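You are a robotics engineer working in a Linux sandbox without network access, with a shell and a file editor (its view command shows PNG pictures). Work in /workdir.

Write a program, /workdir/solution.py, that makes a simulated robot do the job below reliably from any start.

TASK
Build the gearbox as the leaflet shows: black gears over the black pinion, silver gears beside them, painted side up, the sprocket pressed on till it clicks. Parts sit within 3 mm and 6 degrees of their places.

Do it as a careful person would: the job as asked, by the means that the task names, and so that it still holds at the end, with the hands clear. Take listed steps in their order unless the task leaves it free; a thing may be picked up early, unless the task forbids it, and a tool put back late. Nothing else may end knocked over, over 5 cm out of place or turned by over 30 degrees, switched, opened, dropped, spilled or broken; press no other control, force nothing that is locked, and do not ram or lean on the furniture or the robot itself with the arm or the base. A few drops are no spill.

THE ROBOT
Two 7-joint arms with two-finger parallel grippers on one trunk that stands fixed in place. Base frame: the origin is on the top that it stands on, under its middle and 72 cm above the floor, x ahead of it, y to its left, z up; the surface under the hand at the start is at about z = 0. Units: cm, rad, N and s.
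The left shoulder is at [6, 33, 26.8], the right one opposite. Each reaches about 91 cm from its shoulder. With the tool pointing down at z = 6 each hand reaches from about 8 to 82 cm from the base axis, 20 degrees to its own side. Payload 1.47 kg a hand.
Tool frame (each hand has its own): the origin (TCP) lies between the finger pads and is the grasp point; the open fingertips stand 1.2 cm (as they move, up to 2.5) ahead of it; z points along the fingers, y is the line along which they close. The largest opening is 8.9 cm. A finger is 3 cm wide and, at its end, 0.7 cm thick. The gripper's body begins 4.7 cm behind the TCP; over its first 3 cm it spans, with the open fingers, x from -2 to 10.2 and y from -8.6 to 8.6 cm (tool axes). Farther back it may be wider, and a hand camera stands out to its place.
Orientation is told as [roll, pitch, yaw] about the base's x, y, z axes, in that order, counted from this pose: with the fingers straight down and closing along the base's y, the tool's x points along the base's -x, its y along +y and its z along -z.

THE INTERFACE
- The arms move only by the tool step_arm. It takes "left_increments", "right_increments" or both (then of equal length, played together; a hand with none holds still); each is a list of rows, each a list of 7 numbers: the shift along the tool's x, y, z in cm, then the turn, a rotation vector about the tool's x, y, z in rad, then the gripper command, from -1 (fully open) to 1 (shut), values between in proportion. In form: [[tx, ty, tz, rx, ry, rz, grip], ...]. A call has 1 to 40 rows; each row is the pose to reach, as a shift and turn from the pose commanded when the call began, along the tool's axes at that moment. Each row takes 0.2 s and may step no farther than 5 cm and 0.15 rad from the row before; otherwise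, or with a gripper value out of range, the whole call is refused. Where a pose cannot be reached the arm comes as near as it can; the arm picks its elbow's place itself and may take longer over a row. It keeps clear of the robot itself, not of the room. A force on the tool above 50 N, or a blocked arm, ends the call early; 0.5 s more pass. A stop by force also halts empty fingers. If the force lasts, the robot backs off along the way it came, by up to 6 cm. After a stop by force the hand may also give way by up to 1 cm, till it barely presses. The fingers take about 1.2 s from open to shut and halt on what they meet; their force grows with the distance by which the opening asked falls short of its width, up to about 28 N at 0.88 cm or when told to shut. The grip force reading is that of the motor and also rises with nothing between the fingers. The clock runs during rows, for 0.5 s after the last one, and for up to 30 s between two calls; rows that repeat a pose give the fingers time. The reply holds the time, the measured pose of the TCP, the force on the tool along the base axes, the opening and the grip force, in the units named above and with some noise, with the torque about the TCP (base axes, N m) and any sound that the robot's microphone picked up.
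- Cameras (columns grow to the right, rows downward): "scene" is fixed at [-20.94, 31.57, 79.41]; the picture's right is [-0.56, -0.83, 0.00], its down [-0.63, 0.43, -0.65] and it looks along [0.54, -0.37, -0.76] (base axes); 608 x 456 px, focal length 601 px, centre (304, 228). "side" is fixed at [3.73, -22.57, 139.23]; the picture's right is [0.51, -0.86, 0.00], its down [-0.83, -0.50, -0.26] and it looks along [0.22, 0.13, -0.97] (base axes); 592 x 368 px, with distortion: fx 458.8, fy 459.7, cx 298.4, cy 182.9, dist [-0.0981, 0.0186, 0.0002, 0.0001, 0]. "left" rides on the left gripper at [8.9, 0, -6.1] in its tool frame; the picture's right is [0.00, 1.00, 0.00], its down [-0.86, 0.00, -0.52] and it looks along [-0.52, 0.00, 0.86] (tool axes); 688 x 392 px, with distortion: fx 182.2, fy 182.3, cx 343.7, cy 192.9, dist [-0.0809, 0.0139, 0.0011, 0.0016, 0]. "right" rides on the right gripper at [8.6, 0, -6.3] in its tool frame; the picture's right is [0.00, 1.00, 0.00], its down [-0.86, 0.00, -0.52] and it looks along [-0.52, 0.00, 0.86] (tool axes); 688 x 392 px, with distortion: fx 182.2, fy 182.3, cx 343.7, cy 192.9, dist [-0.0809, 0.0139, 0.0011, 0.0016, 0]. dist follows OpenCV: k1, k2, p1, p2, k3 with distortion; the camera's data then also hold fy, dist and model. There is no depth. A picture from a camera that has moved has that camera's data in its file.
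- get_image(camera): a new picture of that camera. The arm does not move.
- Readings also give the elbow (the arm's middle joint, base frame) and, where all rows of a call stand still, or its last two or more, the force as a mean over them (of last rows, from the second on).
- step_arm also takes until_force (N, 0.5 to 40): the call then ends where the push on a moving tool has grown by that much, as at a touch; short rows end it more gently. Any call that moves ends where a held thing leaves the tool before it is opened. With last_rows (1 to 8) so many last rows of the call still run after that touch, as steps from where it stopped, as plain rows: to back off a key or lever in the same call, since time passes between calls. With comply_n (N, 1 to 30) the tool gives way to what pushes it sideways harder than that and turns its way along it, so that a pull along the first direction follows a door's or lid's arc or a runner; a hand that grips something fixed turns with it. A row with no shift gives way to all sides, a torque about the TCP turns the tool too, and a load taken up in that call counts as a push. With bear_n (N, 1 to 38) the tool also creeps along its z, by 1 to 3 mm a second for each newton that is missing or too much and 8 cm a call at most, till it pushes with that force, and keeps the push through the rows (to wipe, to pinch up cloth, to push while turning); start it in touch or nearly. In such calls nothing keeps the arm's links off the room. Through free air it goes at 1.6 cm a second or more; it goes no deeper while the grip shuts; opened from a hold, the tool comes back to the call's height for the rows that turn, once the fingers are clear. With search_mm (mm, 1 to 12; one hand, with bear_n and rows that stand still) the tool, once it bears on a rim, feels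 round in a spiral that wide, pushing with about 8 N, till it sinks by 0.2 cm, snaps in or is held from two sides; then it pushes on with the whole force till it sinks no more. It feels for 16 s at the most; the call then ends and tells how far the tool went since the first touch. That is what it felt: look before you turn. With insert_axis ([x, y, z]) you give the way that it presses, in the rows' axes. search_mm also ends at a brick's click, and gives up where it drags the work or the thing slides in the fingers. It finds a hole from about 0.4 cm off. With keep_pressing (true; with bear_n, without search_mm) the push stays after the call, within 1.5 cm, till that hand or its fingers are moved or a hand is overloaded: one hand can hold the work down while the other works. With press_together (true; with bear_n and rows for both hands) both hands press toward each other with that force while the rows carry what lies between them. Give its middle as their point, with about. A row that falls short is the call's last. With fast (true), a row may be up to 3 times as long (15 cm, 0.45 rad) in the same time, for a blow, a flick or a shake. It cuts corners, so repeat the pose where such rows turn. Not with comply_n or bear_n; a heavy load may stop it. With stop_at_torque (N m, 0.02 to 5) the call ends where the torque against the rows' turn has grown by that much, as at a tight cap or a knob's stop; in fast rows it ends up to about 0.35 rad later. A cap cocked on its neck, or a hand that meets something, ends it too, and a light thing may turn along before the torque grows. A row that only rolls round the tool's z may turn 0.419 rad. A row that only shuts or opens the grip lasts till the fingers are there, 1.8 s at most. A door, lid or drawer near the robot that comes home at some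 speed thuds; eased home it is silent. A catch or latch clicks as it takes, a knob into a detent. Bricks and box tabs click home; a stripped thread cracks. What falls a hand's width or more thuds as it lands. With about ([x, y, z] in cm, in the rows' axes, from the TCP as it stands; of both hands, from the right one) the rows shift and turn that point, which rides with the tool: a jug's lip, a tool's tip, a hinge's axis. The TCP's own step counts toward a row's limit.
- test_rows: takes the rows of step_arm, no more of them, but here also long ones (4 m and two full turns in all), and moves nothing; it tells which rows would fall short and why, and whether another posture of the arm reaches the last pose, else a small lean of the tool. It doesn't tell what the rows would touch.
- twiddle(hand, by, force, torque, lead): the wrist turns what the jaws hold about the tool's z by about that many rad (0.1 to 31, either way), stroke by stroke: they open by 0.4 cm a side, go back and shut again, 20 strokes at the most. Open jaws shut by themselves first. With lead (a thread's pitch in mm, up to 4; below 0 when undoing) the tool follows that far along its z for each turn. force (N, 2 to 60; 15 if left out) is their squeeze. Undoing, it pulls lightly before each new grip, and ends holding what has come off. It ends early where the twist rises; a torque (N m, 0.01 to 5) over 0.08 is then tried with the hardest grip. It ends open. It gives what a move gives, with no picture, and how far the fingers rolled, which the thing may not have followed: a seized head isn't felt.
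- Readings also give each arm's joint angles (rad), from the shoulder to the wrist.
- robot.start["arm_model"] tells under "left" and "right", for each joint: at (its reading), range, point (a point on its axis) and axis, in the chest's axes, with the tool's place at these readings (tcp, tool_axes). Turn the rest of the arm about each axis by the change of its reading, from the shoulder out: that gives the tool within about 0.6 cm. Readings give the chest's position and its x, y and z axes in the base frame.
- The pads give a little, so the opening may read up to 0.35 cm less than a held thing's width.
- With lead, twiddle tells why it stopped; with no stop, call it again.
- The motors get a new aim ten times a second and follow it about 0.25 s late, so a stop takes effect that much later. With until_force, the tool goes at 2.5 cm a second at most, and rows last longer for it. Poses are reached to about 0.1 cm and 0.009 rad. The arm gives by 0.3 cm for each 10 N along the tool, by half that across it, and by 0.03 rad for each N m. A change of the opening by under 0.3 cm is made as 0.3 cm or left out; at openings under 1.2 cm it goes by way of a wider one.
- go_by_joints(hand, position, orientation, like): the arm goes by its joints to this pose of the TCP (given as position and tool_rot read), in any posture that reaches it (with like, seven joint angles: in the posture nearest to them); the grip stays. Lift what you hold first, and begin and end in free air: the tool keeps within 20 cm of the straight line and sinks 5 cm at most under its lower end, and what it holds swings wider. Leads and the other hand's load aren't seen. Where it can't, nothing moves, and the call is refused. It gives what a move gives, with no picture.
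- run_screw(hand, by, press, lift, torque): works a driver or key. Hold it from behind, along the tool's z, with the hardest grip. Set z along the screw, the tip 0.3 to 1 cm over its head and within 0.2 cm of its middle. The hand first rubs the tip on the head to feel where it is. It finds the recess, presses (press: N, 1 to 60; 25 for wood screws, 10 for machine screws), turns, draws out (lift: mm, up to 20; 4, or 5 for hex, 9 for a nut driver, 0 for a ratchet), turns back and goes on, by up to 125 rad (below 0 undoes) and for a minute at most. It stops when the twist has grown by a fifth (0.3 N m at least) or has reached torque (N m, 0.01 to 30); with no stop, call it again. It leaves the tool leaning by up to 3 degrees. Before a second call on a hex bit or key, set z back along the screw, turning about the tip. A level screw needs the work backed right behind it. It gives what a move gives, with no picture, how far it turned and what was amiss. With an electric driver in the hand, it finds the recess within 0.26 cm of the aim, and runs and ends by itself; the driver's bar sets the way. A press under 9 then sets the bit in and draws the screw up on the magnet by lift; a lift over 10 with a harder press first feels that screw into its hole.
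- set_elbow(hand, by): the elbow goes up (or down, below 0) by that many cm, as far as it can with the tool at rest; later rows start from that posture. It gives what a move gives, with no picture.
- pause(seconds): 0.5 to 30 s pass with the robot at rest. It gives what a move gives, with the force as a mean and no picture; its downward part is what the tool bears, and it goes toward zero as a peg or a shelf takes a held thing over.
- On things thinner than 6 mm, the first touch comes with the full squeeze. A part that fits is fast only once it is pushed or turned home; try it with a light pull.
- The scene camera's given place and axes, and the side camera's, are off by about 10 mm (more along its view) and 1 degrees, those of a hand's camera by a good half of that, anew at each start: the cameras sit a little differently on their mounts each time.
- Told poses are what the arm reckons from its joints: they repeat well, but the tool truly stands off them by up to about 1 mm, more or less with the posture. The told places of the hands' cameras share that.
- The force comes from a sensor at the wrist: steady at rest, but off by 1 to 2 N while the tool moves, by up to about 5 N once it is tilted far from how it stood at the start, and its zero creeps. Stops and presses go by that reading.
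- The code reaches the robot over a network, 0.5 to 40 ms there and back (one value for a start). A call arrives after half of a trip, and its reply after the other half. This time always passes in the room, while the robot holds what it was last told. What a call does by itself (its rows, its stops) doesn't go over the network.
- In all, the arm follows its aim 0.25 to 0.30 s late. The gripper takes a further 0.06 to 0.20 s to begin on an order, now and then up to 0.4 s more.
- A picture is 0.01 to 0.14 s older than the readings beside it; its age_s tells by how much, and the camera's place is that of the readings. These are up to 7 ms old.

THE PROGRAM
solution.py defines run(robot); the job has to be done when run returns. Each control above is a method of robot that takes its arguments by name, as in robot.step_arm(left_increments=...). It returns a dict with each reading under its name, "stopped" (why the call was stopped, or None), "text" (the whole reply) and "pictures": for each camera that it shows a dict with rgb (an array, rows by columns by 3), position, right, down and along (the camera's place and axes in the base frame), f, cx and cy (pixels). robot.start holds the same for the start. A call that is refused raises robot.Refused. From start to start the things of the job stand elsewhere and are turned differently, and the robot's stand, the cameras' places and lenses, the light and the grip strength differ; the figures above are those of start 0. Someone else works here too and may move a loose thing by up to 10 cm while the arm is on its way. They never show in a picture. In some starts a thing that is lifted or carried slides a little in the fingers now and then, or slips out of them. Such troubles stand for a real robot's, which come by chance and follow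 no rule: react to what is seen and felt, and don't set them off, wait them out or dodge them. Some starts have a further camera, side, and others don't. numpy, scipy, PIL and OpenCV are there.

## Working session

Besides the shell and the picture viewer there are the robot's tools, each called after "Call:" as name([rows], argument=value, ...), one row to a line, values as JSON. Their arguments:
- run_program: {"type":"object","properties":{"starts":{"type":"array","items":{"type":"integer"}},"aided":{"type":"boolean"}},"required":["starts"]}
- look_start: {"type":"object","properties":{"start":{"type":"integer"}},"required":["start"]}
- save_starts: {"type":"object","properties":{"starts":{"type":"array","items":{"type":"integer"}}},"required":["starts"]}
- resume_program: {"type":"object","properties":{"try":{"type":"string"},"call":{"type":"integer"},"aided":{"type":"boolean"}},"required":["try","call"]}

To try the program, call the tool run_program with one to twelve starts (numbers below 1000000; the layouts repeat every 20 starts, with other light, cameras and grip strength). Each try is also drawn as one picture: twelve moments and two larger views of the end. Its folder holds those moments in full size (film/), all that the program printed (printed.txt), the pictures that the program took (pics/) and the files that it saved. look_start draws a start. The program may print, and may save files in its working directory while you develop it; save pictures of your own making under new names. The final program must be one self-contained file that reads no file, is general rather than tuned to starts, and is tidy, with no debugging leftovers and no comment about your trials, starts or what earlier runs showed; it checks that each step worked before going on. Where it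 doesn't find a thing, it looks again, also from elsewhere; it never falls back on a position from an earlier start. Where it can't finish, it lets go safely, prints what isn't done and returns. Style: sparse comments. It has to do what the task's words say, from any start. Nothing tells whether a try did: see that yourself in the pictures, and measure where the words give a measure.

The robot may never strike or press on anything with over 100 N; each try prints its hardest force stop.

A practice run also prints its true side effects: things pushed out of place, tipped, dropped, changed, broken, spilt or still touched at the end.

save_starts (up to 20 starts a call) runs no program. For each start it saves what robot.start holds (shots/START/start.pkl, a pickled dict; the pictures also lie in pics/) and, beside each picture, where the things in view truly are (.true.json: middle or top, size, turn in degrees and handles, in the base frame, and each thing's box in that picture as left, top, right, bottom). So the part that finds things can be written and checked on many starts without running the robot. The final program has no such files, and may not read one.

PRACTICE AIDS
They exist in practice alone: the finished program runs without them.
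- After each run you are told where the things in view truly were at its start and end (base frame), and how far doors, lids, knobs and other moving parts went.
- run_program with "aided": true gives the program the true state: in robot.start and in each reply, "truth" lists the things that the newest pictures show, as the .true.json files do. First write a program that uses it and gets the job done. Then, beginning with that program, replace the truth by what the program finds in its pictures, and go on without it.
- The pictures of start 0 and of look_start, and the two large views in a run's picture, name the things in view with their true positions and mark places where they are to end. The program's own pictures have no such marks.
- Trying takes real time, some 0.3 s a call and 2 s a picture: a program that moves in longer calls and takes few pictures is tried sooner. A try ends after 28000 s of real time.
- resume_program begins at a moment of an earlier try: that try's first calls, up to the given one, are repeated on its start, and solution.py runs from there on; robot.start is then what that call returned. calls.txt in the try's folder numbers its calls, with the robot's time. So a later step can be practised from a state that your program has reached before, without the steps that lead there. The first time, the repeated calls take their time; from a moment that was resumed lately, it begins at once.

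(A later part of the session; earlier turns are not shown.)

Call:
run_program(starts=[41,43,45,57,46,49,52,59], aided=true)

```text
start 41: the program ran to its end; ended at 95 s after 52 calls; force stops 0; side effects: none; picture: runs/025_start41/film.png
truly, at the start (base frame, cm): pinion shaft middle [44.0, 5.0, 6.6], turned -90.0 degrees; plain shaft middle [44.0, -1.0, 7.3], turned -90.0 degrees; red ringed silver gear middle [22.7, 21.0, 2.2], turned 2.0 degrees; yellow ringed silver gear middle [33.5, 15.5, 2.2], turned -90.0 degrees; yellow ringed black gear middle [24.7, 15.0, 2.2], turned -90.0 degrees; blue ringed silver gear middle [37.0, 28.1, 2.2], turned -25.0 degrees; blue ringed black gear middle [32.5, -25.6, 2.2], turned -90.0 degrees; green ringed silver gear middle [41.0, -12.6, 2.2], turned -101.0 degrees; green ringed black gear middle [48.5, 17.5, 2.2], turned 21.0 degrees; bronze spacer middle [16.8, 21.4, 0.4], turned -28.0 degrees; dowel pin middle [24.0, -17.8, 3.0], turned -90.0 degrees; ball bearing middle [23.2, -37.3, 2.0], turned 118.0 degrees; bronze spacer middle [47.9, 11.2, 1.9], turned -90.0 degrees; dowel pin middle [24.0, -22.0, 3.0], turned -90.0 degrees; ball bearing middle [50.7, -21.6, 2.0], turned -10.0 degrees; shift drum middle [44.0, -7.5, 6.8], turned -90.0 degrees
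truly, at the end (base frame, cm): pinion shaft middle [44.0, 5.0, 6.6], turned -90.0 degrees; plain shaft middle [44.0, -1.0, 7.3], turned -90.0 degrees; red ringed silver gear middle [22.7, 21.0, 2.2], turned 2.0 degrees; yellow ringed silver gear middle [33.5, 15.5, 2.2], turned -90.0 degrees; yellow ringed black gear middle [24.7, 15.0, 2.2], turned -90.0 degrees; blue ringed silver gear middle [37.0, 28.1, 2.2], turned -25.0 degrees; blue ringed black gear middle [32.5, -25.6, 2.2], turned -90.0 degrees; green ringed silver gear middle [41.0, -12.6, 2.2], turned -101.0 degrees; green ringed black gear middle [48.5, 17.5, 2.2], turned 21.0 degrees; bronze spacer middle [16.8, 21.4, 0.4], turned -28.0 degrees; dowel pin middle [24.0, -17.8, 3.0], turned -90.0 degrees; ball bearing middle [23.2, -37.3, 2.0], turned 118.0 degrees; bronze spacer middle [47.9, 11.2, 1.9], turned -90.0 degrees; dowel pin middle [24.0, -22.0, 3.0], turned -90.0 degrees; ball bearing middle [50.7, -21.6, 2.0], turned -10.0 degrees; shift drum middle [44.0, -7.5, 6.8], turned -90.0 degrees
plan 17 10.12073119888084
Traceback (most recent call last):
  File "solution.py", line 1639, in run
    try: _run(_Robot(robot))
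         ~~~~^^^^^^^^^^^^^^^
  File "solution.py", line 1536, in run
    job.install(*step)
    ~~~~~~~~~~~^^^^^^^
  File "solution.py", line 1602, in install
    if len(self.built) in keep: inst(self,name,along,home)
                                ~~~~^^^^^^^^^^^^^^^^^^^^^^
  File "solution.py", line 1508, in install
    self.fetch(name)
    ~~~~~~~~~~^^^^^^
  File "solution.py", line 1524, in fetch
    self.pick(thing, grasp)
    ~~~~~~~~~^^^^^^^^^^^^^^
  File "solution.py", line 1270, in pick
    pose = self.last_look(thing)
  File "solution.py", line 1255, in last_look
    pose, explained = refine(thing.shape, [view], seen.pose, np.eye(3)[:2], [UP] * oblong)
                                                                            ~~~~~^~~~~~~~
TypeError: can't multiply sequence by non-int of type 'numpy.bool'

built 0 sim 94.5 real 205 calls 52 views 23

start 43: the program ran to its end; ended at 93 s after 52 calls; force stops 0; side effects: none; picture: runs/025_start43/film.png
truly, at the start (base frame, cm): pinion shaft middle [44.0, 5.0, 6.6], turned -90.0 degrees; plain shaft middle [44.0, -1.0, 7.3], turned -90.0 degrees; red ringed silver gear middle [23.1, 26.4, 2.2], turned -178.0 degrees; yellow ringed silver gear middle [35.1, 15.3, 2.2], turned -171.0 degrees; yellow ringed black gear middle [19.2, 19.1, 0.7], turned -23.0 degrees; blue ringed silver gear middle [32.1, 22.6, 2.2], turned 125.0 degrees; blue ringed black gear middle [32.5, -25.6, 2.2], turned -90.0 degrees; green ringed silver gear middle [32.0, -18.5, 2.2], turned -90.0 degrees; green ringed black gear middle [42.7, 21.0, 2.2], turned -90.0 degrees; bronze spacer middle [50.5, 10.8, 1.9], turned -8.0 degrees; dowel pin middle [24.0, -17.8, 3.0], turned -90.0 degrees;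 ball bearing middle [48.3, -22.0, 2.0], turned 40.0 degrees; bronze spacer middle [50.0, 27.5, 1.9], turned 107.0 degrees; dowel pin middle [24.0, -22.0, 3.0], turned -90.0 degrees; ball bearing middle [24.3, -35.7, 2.0], turned 91.0 degrees; shift drum middle [44.0, -7.5, 6.8], turned -90.0 degrees
truly, at the end (base frame, cm): pinion shaft middle [44.0, 5.0, 6.6], turned -90.0 degrees; plain shaft middle [44.0, -1.0, 7.3], turned -90.0 degrees; red ringed silver gear middle [23.1, 26.4, 2.2], turned -178.0 degrees; yellow ringed silver gear middle [35.1, 15.3, 2.2], turned -171.0 degrees; yellow ringed black gear middle [19.2, 19.1, 0.7], turned -23.0 degrees; blue ringed silver gear middle [32.1, 22.6, 2.2], turned 125.0 degrees; blue ringed black gear middle [32.5, -25.6, 2.2], turned -90.0 degrees; green ringed silver gear middle [32.0, -18.5, 2.2], turned -90.0 degrees; green ringed black gear middle [42.7, 21.0, 2.2], turned -90.0 degrees; bronze spacer middle [50.5, 10.8, 1.9], turned -8.0 degrees; dowel pin middle [24.0, -17.8, 3.0], turned -90.0 degrees; ball bearing middle [48.3, -22.0, 2.0], turned 40.0 degrees; bronze spacer middle [50.0, 27.5, 1.9], turned 107.0 degrees; dowel pin middle [24.0, -22.0, 3.0], turned -90.0 degrees; ball bearing middle [24.3, -35.7, 2.0], turned 91.0 degrees; shift drum middle [44.0, -7.5, 6.8], turned -90.0 degrees
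plan 1 7.886146080310709
Traceback (most recent call last):
  File "solution.py", line 1639, in run
    try: _run(_Robot(robot))
         ~~~~^^^^^^^^^^^^^^^
  File "solution.py", line 1536, in run
    job.install(*step)
    ~~~~~~~~~~~^^^^^^^
  File "solution.py", line 1602, in install
    if len(self.built) in keep: inst(self,name,along,home)
                                ~~~~^^^^^^^^^^^^^^^^^^^^^^
  File "solution.py", line 1508, in install
    self.fetch(name)
    ~~~~~~~~~~^^^^^^
  File "solution.py", line 1524, in fetch
    self.pick(thing, grasp)
    ~~~~~~~~~^^^^^^^^^^^^^^
  File "solution.py", line 1270, in pick
    pose = self.last_look(thing)
  File "solution.py", line 1255, in last_look
    pose, explained = refine(thing.shape, [view], seen.pose, np.eye(3)[:2], [UP] * oblong)
                                                                            ~~~~~^~~~~~~~
TypeError: can't multiply sequence by non-int of type 'numpy.bool'

built 0 sim 93.0 real 209 calls 52 views 23

start 45: the program ran to its end; ended at 93 s after 52 calls; force stops 0; side effects: none; picture: runs/025_start45/film.png
truly, at the start (base frame, cm): pinion shaft middle [44.0, 0.0, 6.6], turned -90.0 degrees; plain shaft middle [44.0, -6.0, 7.3], turned -90.0 degrees; red ringed silver gear middle [25.3, 19.4, 2.2], turned 31.0 degrees; yellow ringed silver gear middle [35.0, 11.5, 2.2], turned -155.0 degrees; yellow ringed black gear middle [18.1, 4.0, 0.7], turned -174.0 degrees; blue ringed silver gear middle [35.9, 21.8, 2.2], turned 163.0 degrees; blue ringed black gear middle [33.5, -32.4, 2.2], turned 76.0 degrees; green ringed silver gear middle [32.0, -23.5, 2.2], turned -90.0 degrees; green ringed black gear middle [43.9, 13.3, 2.2], turned -45.0 degrees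; bronze spacer middle [49.8, 14.9, 1.9], turned -100.0 degrees; dowel pin middle [24.0, -22.8, 3.0], turned -90.0 degrees; ball bearing middle [48.5, -25.9, 2.0], turned -1.0 degrees; bronze spacer middle [50.4, -1.4, 1.9], turned -156.0 degrees; dowel pin middle [24.0, -27.0, 3.0], turned -90.0 degrees; ball bearing middle [23.6, -32.6, 2.0], turned 104.0 degrees; shift drum middle [44.0, -12.5, 6.8], turned -90.0 degrees
truly, at the end (base frame, cm): pinion shaft middle [44.0, 0.0, 6.6], turned -90.0 degrees; plain shaft middle [44.0, -6.0, 7.3], turned -90.0 degrees; red ringed silver gear middle [25.3, 19.4, 2.2], turned 31.0 degrees; yellow ringed silver gear middle [35.0, 11.5, 2.2], turned -155.0 degrees; yellow ringed black gear middle [18.1, 4.0, 0.7], turned -174.0 degrees; blue ringed silver gear middle [35.9, 21.8, 2.2], turned 163.0 degrees; blue ringed black gear middle [33.5, -32.4, 2.2], turned 76.0 degrees; green ringed silver gear middle [32.0, -23.5, 2.2], turned -90.0 degrees; green ringed black gear middle [43.9, 13.3, 2.2], turned -45.0 degrees; bronze spacer middle [49.8, 14.9, 1.9], turned -100.0 degrees; dowel pin middle [24.0, -22.8, 3.0], turned -90.0 degrees; ball bearing middle [48.5, -25.9, 2.0], turned -1.0 degrees; bronze spacer middle [50.4, -1.4, 1.9], turned -156.0 degrees; dowel pin middle [24.0, -27.0, 3.0], turned -90.0 degrees; ball bearing middle [23.6, -32.6, 2.0], turned 104.0 degrees; shift drum middle [44.0, -12.5, 6.8], turned -90.0 degrees
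plan 5 7.887749996038161
Traceback (most recent call last):
  File "solution.py", line 1639, in run
    try: _run(_Robot(robot))
         ~~~~^^^^^^^^^^^^^^^
  File "solution.py", line 1536, in run
    job.install(*step)
    ~~~~~~~~~~~^^^^^^^
  File "solution.py", line 1602, in install
    if len(self.built) in keep: inst(self,name,along,home)
                                ~~~~^^^^^^^^^^^^^^^^^^^^^^
  File "solution.py", line 1508, in install
    self.fetch(name)
    ~~~~~~~~~~^^^^^^
  File "solution.py", line 1524, in fetch
    self.pick(thing, grasp)
    ~~~~~~~~~^^^^^^^^^^^^^^
  File "solution.py", line 1270, in pick
    pose = self.last_look(thing)
  File "solution.py", line 1255, in last_look
    pose, explained = refine(thing.shape, [view], seen.pose, np.eye(3)[:2], [UP] * oblong)
                                                                            ~~~~~^~~~~~~~
TypeError: can't multiply sequence by non-int of type 'numpy.bool'

built 0 sim 93.4 real 209 calls 52 views 23

start 57: the program ran to its end; ended at 93 s after 52 calls; force stops 0; side effects: none; picture: runs/025_start57/film.png
truly, at the start (base frame, cm): pinion shaft middle [44.0, 5.0, 6.6], turned -90.0 degrees; plain shaft middle [44.0, -1.0, 7.3], turned -90.0 degrees; red ringed silver gear middle [24.9, 24.9, 2.2], turned -95.0 degrees; yellow ringed silver gear middle [27.4, 15.7, 2.2], turned -126.0 degrees; yellow ringed black gear middle [15.0, 10.4, 0.7], turned 13.0 degrees; blue ringed silver gear middle [36.4, 24.2, 2.2], turned 10.0 degrees; blue ringed black gear middle [32.5, -25.6, 2.2], turned -90.0 degrees; green ringed silver gear middle [28.3, -19.3, 2.2], turned 167.0 degrees; green ringed black gear middle [42.7, 21.0, 2.2], turned -90.0 degrees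; bronze spacer middle [48.0, 7.7, 1.9], turned 10.0 degrees; dowel pin middle [24.0, -17.8, 3.0], turned -90.0 degrees; ball bearing middle [49.3, -27.1, 2.0], turned 64.0 degrees; bronze spacer middle [18.5, 21.4, 0.4], turned -11.0 degrees; dowel pin middle [24.0, -22.0, 3.0], turned -90.0 degrees; ball bearing middle [39.4, -12.8, 2.0], turned 36.0 degrees; shift drum middle [44.0, -7.5, 6.8], turned -90.0 degrees
truly, at the end (base frame, cm): pinion shaft middle [44.0, 5.0, 6.6], turned -90.0 degrees; plain shaft middle [44.0, -1.0, 7.3], turned -90.0 degrees; red ringed silver gear middle [24.9, 24.9, 2.2], turned -95.0 degrees; yellow ringed silver gear middle [27.4, 15.7, 2.2], turned -126.0 degrees; yellow ringed black gear middle [15.0, 10.4, 0.7], turned 13.0 degrees; blue ringed silver gear middle [36.4, 24.2, 2.2], turned 10.0 degrees; blue ringed black gear middle [32.5, -25.6, 2.2], turned -90.0 degrees; green ringed silver gear middle [28.3, -19.3, 2.2], turned 167.0 degrees; green ringed black gear middle [42.7, 21.0, 2.2], turned -90.0 degrees; bronze spacer middle [48.0, 7.7, 1.9], turned 10.0 degrees; dowel pin middle [24.0, -17.8, 3.0], turned -90.0 degrees; ball bearing middle [49.3, -27.1, 2.0], turned 64.0 degrees; bronze spacer middle [18.5, 21.4, 0.4], turned -11.0 degrees; dowel pin middle [24.0, -22.0, 3.0], turned -90.0 degrees; ball bearing middle [39.4, -12.8, 2.0], turned 36.0 degrees; shift drum middle [44.0, -7.5, 6.8], turned -90.0 degrees
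plan 1 8.14067564763515
Traceback (most recent call last):
  File "solution.py", line 1639, in run
    try: _run(_Robot(robot))
         ~~~~^^^^^^^^^^^^^^^
  File "solution.py", line 1536, in run
    job.install(*step)
    ~~~~~~~~~~~^^^^^^^
  File "solution.py", line 1602, in install
    if len(self.built) in keep: inst(self,name,along,home)
                                ~~~~^^^^^^^^^^^^^^^^^^^^^^
  File "solution.py", line 1508, in install
    self.fetch(name)
    ~~~~~~~~~~^^^^^^
  File "solution.py", line 1524, in fetch
    self.pick(thing, grasp)
    ~~~~~~~~~^^^^^^^^^^^^^^
  File "solution.py", line 1270, in pick
    pose = self.last_look(thing)
  File "solution.py", line 1255, in last_look
    pose, explained = refine(thing.shape, [view], seen.pose, np.eye(3)[:2], [UP] * oblong)
                                                                            ~~~~~^~~~~~~~
TypeError: can't multiply sequence by non-int of type 'numpy.bool'

built 0 sim 93.0 real 208 calls 52 views 23

start 46: the program ran to its end; ended at 97 s after 52 calls; force stops 0; side effects: none; picture: runs/025_start46/film.png
truly, at the start (base frame, cm): pinion shaft middle [44.0, -5.0, 6.6], turned -90.0 degrees; plain shaft middle [44.0, -11.0, 7.3], turned -90.0 degrees; red ringed silver gear middle [16.9, 17.8, 0.7], turned 20.0 degrees; yellow ringed silver gear middle [32.0, 7.3, 2.2], turned 165.0 degrees; yellow ringed black gear middle [21.3, 7.8, 2.2], turned 25.0 degrees; blue ringed silver gear middle [32.2, 18.1, 2.2], turned 27.0 degrees; blue ringed black gear middle [35.7, -36.2, 2.2], turned -137.0 degrees; green ringed silver gear middle [30.2, -29.6, 2.2], turned 97.0 degrees; green ringed black gear middle [46.0, 11.7, 2.2], turned 46.0 degrees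; bronze spacer middle [50.0, 2.7, 1.9], turned 167.0 degrees; dowel pin middle [24.0, -27.8, 3.0], turned -90.0 degrees; ball bearing middle [21.2, -38.9, 2.0], turned -94.0 degrees; bronze spacer middle [49.4, -17.5, 1.9], turned 81.0 degrees; dowel pin middle [24.0, -32.0, 3.0], turned -90.0 degrees; ball bearing middle [40.0, -22.4, 2.0], turned -24.0 degrees; shift drum middle [44.0, -17.5, 6.8], turned -90.0 degrees
truly, at the end (base frame, cm): pinion shaft middle [44.0, -5.0, 6.6], turned -90.0 degrees; plain shaft middle [44.0, -11.0, 7.3], turned -90.0 degrees; red ringed silver gear middle [16.9, 17.8, 0.7], turned 20.0 degrees; yellow ringed silver gear middle [32.0, 7.3, 2.2], turned 165.0 degrees; yellow ringed black gear middle [21.3, 7.8, 2.2], turned 25.0 degrees; blue ringed silver gear middle [32.2, 18.1, 2.2], turned 27.0 degrees; blue ringed black gear middle [35.7, -36.2, 2.2], turned -137.0 degrees; green ringed silver gear middle [30.2, -29.6, 2.2], turned 97.0 degrees; green ringed black gear middle [46.0, 11.7, 2.2], turned 46.0 degrees; bronze spacer middle [50.0, 2.7, 1.9], turned 167.0 degrees; dowel pin middle [24.0, -27.8, 3.0], turned -90.0 degrees; ball bearing middle [21.2, -38.9, 2.0], turned -94.0 degrees; bronze spacer middle [49.4, -17.5, 1.9], turned 81.0 degrees; dowel pin middle [24.0, -32.0, 3.0], turned -90.0 degrees; ball bearing middle [40.0, -22.4, 2.0], turned -24.0 degrees; shift drum middle [44.0, -17.5, 6.8], turned -90.0 degrees
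plan 6 43.904652373068615
Traceback (most recent call last):
  File "solution.py", line 1639, in run
    try: _run(_Robot(robot))
         ~~~~^^^^^^^^^^^^^^^
  File "solution.py", line 1536, in run
    job.install(*step)
    ~~~~~~~~~~~^^^^^^^
  File "solution.py", line 1602, in install
    if len(self.built) in keep: inst(self,name,along,home)
                                ~~~~^^^^^^^^^^^^^^^^^^^^^^
  File "solution.py", line 1508, in install
    self.fetch(name)
    ~~~~~~~~~~^^^^^^
  File "solution.py", line 1524, in fetch
    self.pick(thing, grasp)
    ~~~~~~~~~^^^^^^^^^^^^^^
  File "solution.py", line 1270, in pick
    pose = self.last_look(thing)
  File "solution.py", line 1255, in last_look
    pose, explained = refine(thing.shape, [view], seen.pose, np.eye(3)[:2], [UP] * oblong)
                                                                            ~~~~~^~~~~~~~
TypeError: can't multiply sequence by non-int of type 'numpy.bool'

built 0 sim 97.5 real 216 calls 52 views 23

start 49: the program ran to its end; ended at 93 s after 52 calls; force stops 0; side effects: none; picture: runs/025_start49/film.png
truly, at the start (base frame, cm): pinion shaft middle [44.0, -5.0, 6.6], turned -90.0 degrees; plain shaft middle [44.0, -11.0, 7.3], turned -90.0 degrees; red ringed silver gear middle [17.3, 19.8, 0.7], turned 134.0 degrees; yellow ringed silver gear middle [31.7, 8.1, 2.2], turned 79.0 degrees; yellow ringed black gear middle [15.5, 0.4, 0.7], turned -17.0 degrees; blue ringed silver gear middle [34.5, 14.5, 2.2], turned -90.0 degrees; blue ringed black gear middle [36.4, -35.6, 2.2], turned 124.0 degrees; green ringed silver gear middle [32.0, -28.5, 2.2], turned -90.0 degrees; green ringed black gear middle [41.2, 10.3, 2.2], turned -157.0 degrees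; bronze spacer middle [21.5, 11.5, 1.9], turned 152.0 degrees; dowel pin middle [24.0, -27.8, 3.0], turned -90.0 degrees; ball bearing middle [49.1, -29.2, 2.0], turned -177.0 degrees; bronze spacer middle [47.7, 17.3, 1.9], turned 27.0 degrees; dowel pin middle [24.0, -32.0, 3.0], turned -90.0 degrees; ball bearing middle [23.6, -36.4, 2.0], turned 94.0 degrees; shift drum middle [44.0, -17.5, 6.8], turned -90.0 degrees
truly, at the end (base frame, cm): pinion shaft middle [44.0, -5.0, 6.6], turned -90.0 degrees; plain shaft middle [44.0, -11.0, 7.3], turned -90.0 degrees; red ringed silver gear middle [17.3, 19.8, 0.7], turned 134.0 degrees; yellow ringed silver gear middle [31.7, 8.1, 2.2], turned 79.0 degrees; yellow ringed black gear middle [15.5, 0.4, 0.7], turned -17.0 degrees; blue ringed silver gear middle [34.5, 14.5, 2.2], turned -90.0 degrees; blue ringed black gear middle [36.4, -35.6, 2.2], turned 124.0 degrees; green ringed silver gear middle [32.0, -28.5, 2.2], turned -90.0 degrees; green ringed black gear middle [41.2, 10.3, 2.2], turned -157.0 degrees; bronze spacer middle [21.5, 11.5, 1.9], turned 152.0 degrees; dowel pin middle [24.0, -27.8, 3.0], turned -90.0 degrees; ball bearing middle [49.1, -29.2, 2.0], turned -177.0 degrees; bronze spacer middle [47.7, 17.3, 1.9], turned 27.0 degrees; dowel pin middle [24.0, -32.0, 3.0], turned -90.0 degrees; ball bearing middle [23.6, -36.4, 2.0], turned 94.0 degrees; shift drum middle [44.0, -17.5, 6.8], turned -90.0 degrees
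plan 5 8.480465789094369
Traceback (most recent call last):
  File "solution.py", line 1639, in run
    try: _run(_Robot(robot))
         ~~~~^^^^^^^^^^^^^^^
  File "solution.py", line 1536, in run
    job.install(*step)
    ~~~~~~~~~~~^^^^^^^
  File "solution.py", line 1602, in install
    if len(self.built) in keep: inst(self,name,along,home)
                                ~~~~^^^^^^^^^^^^^^^^^^^^^^
  File "solution.py", line 1508, in install
    self.fetch(name)
    ~~~~~~~~~~^^^^^^
  File "solution.py", line 1524, in fetch
    self.pick(thing, grasp)
    ~~~~~~~~~^^^^^^^^^^^^^^
  File "solution.py", line 1270, in pick
    pose = self.last_look(thing)
  File "solution.py", line 1255, in last_look
    pose, explained = refine(thing.shape, [view], seen.pose, np.eye(3)[:2], [UP] * oblong)
                                                                            ~~~~~^~~~~~~~
TypeError: can't multiply sequence by non-int of type 'numpy.bool'

built 0 sim 92.7 real 205 calls 52 views 23

start 52: the program ran to its end; ended at 90 s after 52 calls; force stops 0; side effects: none; picture: runs/025_start52/film.png
truly, at the start (base frame, cm): pinion shaft middle [44.0, -5.0, 6.6], turned -90.0 degrees; plain shaft middle [44.0, -11.0, 7.3], turned -90.0 degrees; red ringed silver gear middle [16.6, 18.5, 0.7], turned -173.0 degrees; yellow ringed silver gear middle [33.8, 9.1, 2.2], turned 79.0 degrees; yellow ringed black gear middle [26.6, 4.0, 2.2], turned -27.0 degrees; blue ringed silver gear middle [31.0, 16.9, 2.2], turned -51.0 degrees; blue ringed black gear middle [32.5, -35.6, 2.2], turned -90.0 degrees; green ringed silver gear middle [33.9, -29.6, 2.2], turned -33.0 degrees; green ringed black gear middle [46.2, 10.9, 2.2], turned 152.0 degrees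; bronze spacer middle [47.8, -2.9, 1.9], turned -76.0 degrees; dowel pin middle [24.0, -27.8, 3.0], turned -90.0 degrees; ball bearing middle [49.9, -20.1, 2.0], turned -115.0 degrees; bronze spacer middle [50.1, 17.7, 1.9], turned 155.0 degrees; dowel pin middle [24.0, -32.0, 3.0], turned -90.0 degrees; ball bearing middle [26.8, -47.8, 2.0], turned -143.0 degrees; shift drum middle [44.0, -17.5, 6.8], turned -90.0 degrees
truly, at the end (base frame, cm): pinion shaft middle [44.0, -5.0, 6.6], turned -90.0 degrees; plain shaft middle [44.0, -11.0, 7.3], turned -90.0 degrees; red ringed silver gear middle [16.6, 18.5, 0.7], turned -173.0 degrees; yellow ringed silver gear middle [33.8, 9.1, 2.2], turned 79.0 degrees; yellow ringed black gear middle [26.6, 4.0, 2.2], turned -27.0 degrees; blue ringed silver gear middle [31.0, 16.9, 2.2], turned -51.0 degrees; blue ringed black gear middle [32.5, -35.6, 2.2], turned -90.0 degrees; green ringed silver gear middle [33.9, -29.6, 2.2], turned -33.0 degrees; green ringed black gear middle [46.2, 10.9, 2.2], turned 152.0 degrees; bronze spacer middle [47.8, -2.9, 1.9], turned -76.0 degrees; dowel pin middle [24.0, -27.8, 3.0], turned -90.0 degrees; ball bearing middle [49.9, -20.1, 2.0], turned -115.0 degrees; bronze spacer middle [50.1, 17.7, 1.9], turned 155.0 degrees; dowel pin middle [24.0, -32.0, 3.0], turned -90.0 degrees; ball bearing middle [26.8, -47.8, 2.0], turned -143.0 degrees; shift drum middle [44.0, -17.5, 6.8], turned -90.0 degrees
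plan 5 3.2297213502096445
Traceback (most recent call last):
  File "solution.py", line 1639, in run
    try: _run(_Robot(robot))
         ~~~~^^^^^^^^^^^^^^^
  File "solution.py", line 1536, in run
    job.install(*step)
    ~~~~~~~~~~~^^^^^^^
  File "solution.py", line 1602, in install
    if len(self.built) in keep: inst(self,name,along,home)
                                ~~~~^^^^^^^^^^^^^^^^^^^^^^
  File "solution.py", line 1508, in install
    self.fetch(name)
    ~~~~~~~~~~^^^^^^
  File "solution.py", line 1524, in fetch
    self.pick(thing, grasp)
    ~~~~~~~~~^^^^^^^^^^^^^^
  File "solution.py", line 1270, in pick
    pose = self.last_look(thing)
  File "solution.py", line 1255, in last_look
    pose, explained = refine(thing.shape, [view], seen.pose, np.eye(3)[:2], [UP] * oblong)
                                                                            ~~~~~^~~~~~~~
TypeError: can't multiply sequence by non-int of type 'numpy.bool'

built 0 sim 90.0 real 183 calls 52 views 23

start 59: the program ran to its end; ended at 94 s after 52 calls; force stops 0; side effects: none; picture: runs/025_start59/film.png
truly, at the start (base frame, cm): pinion shaft middle [44.0, 0.0, 6.6], turned -90.0 degrees; plain shaft middle [44.0, -6.0, 7.3], turned -90.0 degrees; red ringed silver gear middle [15.5, 25.7, 0.7], turned -74.0 degrees; yellow ringed silver gear middle [27.1, 9.6, 2.2], turned 100.0 degrees; yellow ringed black gear middle [14.8, 11.6, 0.7], turned -76.0 degrees; blue ringed silver gear middle [26.8, 16.0, 2.2], turned 86.0 degrees; blue ringed black gear middle [35.2, -31.9, 2.2], turned 70.0 degrees; green ringed silver gear middle [30.2, -25.2, 2.2], turned 72.0 degrees; green ringed black gear middle [44.0, 20.3, 2.2], turned 101.0 degrees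; bronze spacer middle [47.1, 8.3, 1.9], turned -100.0 degrees; dowel pin middle [24.0, -22.8, 3.0], turned -90.0 degrees; ball bearing middle [21.9, -31.2, 2.0], turned 59.0 degrees; bronze spacer middle [51.2, -3.7, 1.9], turned 114.0 degrees; dowel pin middle [24.0, -27.0, 3.0], turned -90.0 degrees; ball bearing middle [23.8, -39.9, 2.0], turned -36.0 degrees; shift drum middle [44.0, -12.5, 6.8], turned -90.0 degrees
truly, at the end (base frame, cm): pinion shaft middle [44.0, 0.0, 6.6], turned -90.0 degrees; plain shaft middle [44.0, -6.0, 7.3], turned -90.0 degrees; red ringed silver gear middle [15.5, 25.7, 0.7], turned -74.0 degrees; yellow ringed silver gear middle [27.1, 9.6, 2.2], turned 100.0 degrees; yellow ringed black gear middle [14.8, 11.6, 0.7], turned -76.0 degrees; blue ringed silver gear middle [26.8, 16.0, 2.2], turned 86.0 degrees; blue ringed black gear middle [35.2, -31.9, 2.2], turned 70.0 degrees; green ringed silver gear middle [30.2, -25.2, 2.2], turned 72.0 degrees; green ringed black gear middle [44.0, 20.3, 2.2], turned 101.0 degrees; bronze spacer middle [47.1, 8.3, 1.9], turned -100.0 degrees; dowel pin middle [24.0, -22.8, 3.0], turned -90.0 degrees; ball bearing middle [21.9, -31.2, 2.0], turned 59.0 degrees; bronze spacer middle [51.2, -3.7, 1.9], turned 114.0 degrees; dowel pin middle [24.0, -27.0, 3.0], turned -90.0 degrees; ball bearing middle [23.8, -39.9, 2.0], turned -36.0 degrees; shift drum middle [44.0, -12.5, 6.8], turned -90.0 degrees
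plan 9 8.973611313178212
Traceback (most recent call last):
  File "solution.py", line 1639, in run
    try: _run(_Robot(robot))
         ~~~~^^^^^^^^^^^^^^^
  File "solution.py", line 1536, in run
    job.install(*step)
    ~~~~~~~~~~~^^^^^^^
  File "solution.py", line 1602, in install
    if len(self.built) in keep: inst(self,name,along,home)
                                ~~~~^^^^^^^^^^^^^^^^^^^^^^
  File "solution.py", line 1508, in install
    self.fetch(name)
    ~~~~~~~~~~^^^^^^
  File "solution.py", line 1524, in fetch
    self.pick(thing, grasp)
    ~~~~~~~~~^^^^^^^^^^^^^^
  File "solution.py", line 1270, in pick
    pose = self.last_look(thing)
  File "solution.py", line 1255, in last_look
    pose, explained = refine(thing.shape, [view], seen.pose, np.eye(3)[:2], [UP] * oblong)
                                                                            ~~~~~^~~~~~~~
TypeError: can't multiply sequence by non-int of type 'numpy.bool'

built 0 sim 93.8 real 207 calls 52 views 23
```

```bash
cd /workdir && ls && wc -l src/*.py && cat tmp/mk.py && cat hooks.py && cat dev.py
```

```text
dev.py
explore_lib.py
geo.py
hooks.py
lib2.py
mos.py
pics
py
runs
shots
sol.py
solution.py
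src
start0
t.py
tmp
   42 src/a_head.py
  142 src/b_view.py
  105 src/c_shapes.py
  178 src/d_match.py
  244 src/e_find.py
  193 src/f_arm.py
  178 src/g_grasp.py
  459 src/h_job.py
 1541 total
from dev import *
def poses(): return {n:pickle.load(open(f'shots/{n}/start.pkl','rb'))['left_position']+pickle.load(open(f'shots/{n}/start.pkl','rb'))['right_position'] for n in range(20)}
def make(plans):
    P=poses()
    sab=f'''_P={ {n:list(map(float,P[n])) for n in plans} }
_PLANS={plans}
def _setup(robot):
    global STEPS
    q=np.r_[robot.start['left_position'],robot.start['right_position']]
    n=min(_P,key=lambda n:np.linalg.norm(q-_P[n])); keep,sab=_PLANS[n]
    _print('plan',n,np.linalg.norm(q-_P[n]))
    _SAB.update(sab)
    inst=Job.install
    def install(self,name,along,home):
        if len(self.built) in keep: inst(self,name,along,home)
        else: self.built.append((name,along,home))
    Job.install=install
    known=Job.known
    Job.known=lambda self:[self.case]+self.loose+[self.seated(*s) for i,s in enumerate(self.built) if i in keep]
'''
    build('solution.py',sab=sab)
    s=open('solution.py').read().replace("    try: _run(_Robot(robot))","    _setup(robot)\n    try: _run(_Robot(robot))")
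    open('solution.py','w').write(s)
if __name__=='__main__':
    A=[0,1,11,12,13];B=list(range(11))
    make({1:(A,{0:['top'],1:[0.5],11:['lift'],13:[0.3]}),
          3:(A,{0:[0.4],1:['lift'],12:[0.3],13:['top']}),
          5:(A,{0:['seat'],1:[0.9],11:['seat'],12:['top']}),
          17:(A,{0:['lift'],1:['seat'],11:[0.85],13:['lift']}),
          6:(B[:6],{2:['flip'],3:[(2.0,4.0)],4:['seat']}),
          9:(B[:6],{2:[(-3.0,4.0)],3:['flip'],5:[0.9]}),
          12:(B,{4:[0.8],6:[(6.0,-3.0)],9:[(-2.5,3.8)],10:['seat']}),
          19:(list(range(18)),{14:[0.4],15:[0.9],16:['seat'],17:[0.6]})})


# ======== development hooks (not part of the final program)
import pickle as _pk, traceback as _tb, time as _tm, inspect as _insp
_D = {'t': 0, 'log': [], 'lines': [], 'job': None, 'calls': 0}
def _fmt(a):
    if isinstance(a, (float, np.floating)): return f"{a:.2f}"
    if isinstance(a, np.ndarray): return '[' + ' '.join(f"{x:.2f}" for x in a.ravel()) + ']'
    return str(a)
def note(*a):
    _D['lines'].append(f"{_D['t']:.0f} v{len(_D['log'])-1} " + ' '.join(_fmt(x) for x in a))
_print = print
def print(*a):
    note('!!', *a); _print(f"{_D['t']:.0f}", *a)
class _Robot:
    def __init__(s, r): s._r = r; s.start = r.start; s.Refused = r.Refused
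    def __getattr__(s, n):
        f = getattr(s._r, n)
        def g(**k):
            t0 = _tm.time(); s0 = _D['t']; r = f(**k); _D['calls'] += 1
            key = n + ('_touch' if 'until_force' in k else ''); a = _D.setdefault('time', {}).setdefault(key, [0, 0, 0]); a[0] += 1; a[1] += _tm.time() - t0; a[2] += r.get('time_s', s0) - s0
            _D['t'] = r.get('time_s', _D['t']); _D['truth'] = r.get('truth')
            if n == 'step_arm':
                ex = [l[:220] for l in r['text'].split('\n') if l.strip() and not l.startswith(('left', 'right', 'chest', 'time', 'stops so')) and 'force on the tool changed' not in l and l != 'stopped: None']
                if ex: note('text', ex, 'opening', r['left_opening'], r['right_opening'])
                for h in HANDS:
                    if h + '_increments' in k and (r[h + '_elbow'][2] < 35 or abs(r[h + '_joint angles'][2]) > 1.5): note('odd posture', h, r[h + '_elbow'], r[h + '_joint angles'])
            if n == 'go_by_joints': note('RESET', k['hand'], r[k['hand'] + '_joint angles'])
            if n == 'test_rows' and 'every row is in reach' not in r['text']: note('test', r['text'][:6], r['text'].partition('(')[2][:90].replace('\n', ' '))
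            return r
        return g
_look = Arm.look
def _look2(self):
    v = _look(self); j = _D['job']
    _D['log'].append(dict(view=v, hand=self.hand, by=_insp.stack()[1].function, t=_D['t'], truth=_D.get('truth'), step=len(j.built),
        held=j.held and (j.held.name, j.held.pose), case=j.case and j.case.pose, loose=[(t.name, t.pose, t.score) for t in j.loose], seen=dict(j.last_seen)))
    return v
Arm.look = _look2
_init = Job.__init__
def _init2(self, robot):
    _D['job'] = self; _init(self, robot)
Job.__init__ = _init2
_survey = Job.survey
def _survey2(self):
    t = _tm.time(); _survey(self)
    note('survey', round(_tm.time() - t), len(self.loose), [(t.name, t.middle.round(1).tolist(), round(np.degrees(t.tilt)), round(float(t.score), 2)) for t in self.loose if t.tilt > 0.01 or t.score < 0.55])
Job.survey = _survey2
_run = run
_SAB = {}   # step -> [stage, ...]
_SKIP = None
#SAB
_bring = Job.bring
def _drop(self):
    arm = self.arm; lo = arm.least_opening
    arm.work_fingers(arm.opening + 0.6); arm.least_opening = lo; arm.grip = 1.0
    note('SABOTAGE', arm.place); arm.go(arm.aim[0], hold=5, loaded=True)
def _bring2(self, along, mouth):
    todo = _SAB.get(len(self.built))
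    if todo:
        st = todo.pop(0); arm = self.arm
        place, axes = self.tool_for(along, mouth + 1.2); h = max(self.carrying_height(axes), place[2])
        if st == 'flip':
            global settling
            keep = settling; settling = lambda name, rise, drop: keep(name, -rise, drop)
            name = self.held.name; self.set_down(); self.search(name)
            for _ in range(3):
                th = next(t for t in self.loose if t.name == name); note('flipping', np.degrees(th.tilt))
                if th.tilt > 2.9: break
                g = min((g for g in plan_grasps(th, self.room(th), [arm], False)), key=lambda g: g.cost)
                self.pick(th, g); self.set_down(); self.search(name)
            settling = keep
            raise Trouble('flipped')
        if st != 'lift': arm.to_height(h)
        if isinstance(st, float): arm.travel(arm.aim[0] + st * (place - arm.aim[0]), arm.aim[1], h)
        if isinstance(st, tuple): arm.travel(self.case.pose[0] + self.case.pose[1] @ [st[0], st[1], 0], axes, h)
        if st == 'seat': _bring(self, along, mouth)
        _drop(self)
    _bring(self, along, mouth)
Job.bring = _bring2
def run(robot):
    t = _tm.time()
    try: _run(_Robot(robot))
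    except Exception: _print(_tb.format_exc()); note(_tb.format_exc())
    for e in _D['log']:
        v = e['view']; d = dict(v.__dict__); d['rgb'] = cv2.imencode('.png', d['rgb'])[1]; d['free'] = cv2.imencode('.png', d['free'])[1]; e['view'] = d
    _pk.dump(_D['log'], open('views.pkl', 'wb'))
    note({k: [round(x) for x in v] for k, v in _D['time'].items()})
    open('notes.txt', 'w').write('\n'.join(_D['lines']) + '\n')
    _print('built', len(_D['job'].built), 'sim', _D['t'], 'real', round(_tm.time() - t), 'calls', _D['calls'], 'views', len(_D['log']))
import sys,glob,pickle,time,importlib,numpy as np,cv2,os
np.set_printoptions(suppress=True,linewidth=220,precision=2)
def build(out='sol.py',hooks=True,sab=''):
    s=''.join(open(f).read() for f in sorted(glob.glob('/workdir/src/*.py')))
    if hooks: s+=open('/workdir/hooks.py').read().replace('#SAB',sab)
    open('/workdir/'+out,'w').write(s.rstrip('\n')+'\n')
build()
import sol
from sol import *
import builtins; print=builtins.print
from geo import grid
GOOD=[n for n in range(20,40) if n not in (24,27,31)]
def truth(n):
    import json
    o={}
    for f in glob.glob(f'/workdir/shots/{n%20}/pics/*.true.json'):
        for t in json.load(open(f))['things']: o[(t['name'],tuple(t['centre']))]=t
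    return list(o.values())
def load(n,cache=True):
    s,L=pickle.load(open(glob.glob(f'/workdir/runs/0[12][019]_start{n}/log.pkl')[0],'rb'))
    V={};M={}
    f=f'/workdir/tmp/mount{n}.pkl'
    for h in HANDS:
        M[h]=Mount(s['pictures'][h],np.array(s[h+'_position']),Rotation.from_euler('xyz',s[h+'_tool_rot']).as_matrix()@TOOL_DOWN,np.array([6,33 if h=='left' else -33,0.]))
        V[h]=[View(p,M[h],r[h+'_opening']) for t,c,p,r,T in L if c==h]
    if cache and os.path.exists(f):
        c=pickle.load(open(f,'rb'))
        for h in HANDS:
            M[h].origin,M[h].axes,M[h].droop=c[h]
            for v in V[h]: v.set_mount(M[h])
    else:
        for h in HANDS:
            t=time.time();b=calibrate(M[h],V[h])
            print(n,h,M[h].origin-M[h].told_origin,np.degrees(turn_vector(M[h].axes@M[h].told_axes.T)),np.degrees(M[h].droop),round(time.time()-t,1))
        pickle.dump({h:(M[h].origin,M[h].axes,M[h].droop) for h in HANDS},open(f,'wb'))
    return V,M
def loadg(n):
    V,M=load(n)
    for h in HANDS:
        g=wood_gain(V[h])
        for v in V[h]: v.gain=g
    return V['left']+V['right']
def tname(t):
    n=t['name'].replace(' ringed','')
    return {'bronze spacer':'spacer','ball bearing':'bearing','dowel pin':'dowel','drive sprocket':'sprocket','bearing plate':'bridge','gearbox case':'case'}.get(n,n)
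def overlay(shape,view,pose,size=200):
    p=Patch(view,shape,pose,0.3)
    if not p.usable: return np.zeros((size,2*size,3),np.uint8)
    a=np.clip(p.colours,0,255).astype(np.uint8)[:,:,::-1];k=size/max(a.shape[:2])
    a=cv2.resize(a,None,fx=k,fy=k,interpolation=cv2.INTER_CUBIC)
    b=a.copy();l=cv2.resize(p.labels(pose,8),a.shape[1::-1],interpolation=cv2.INTER_NEAREST)
    e=(l!=np.roll(l,1,0))|(l!=np.roll(l,1,1));b[e]=(255,0,255)
    return np.hstack([a,b])

def views(run):
    f=glob.glob(f'/workdir/runs/{run}*/views.pkl');assert len(f)==1,f
    L=pickle.load(open(f[0],'rb'))
    for e in L:
        v=View.__new__(View);v.__dict__.update(e['view']);v.rgb=cv2.imdecode(v.rgb,1);v.free=cv2.imdecode(v.free,0);e['view']=v
    return L
```

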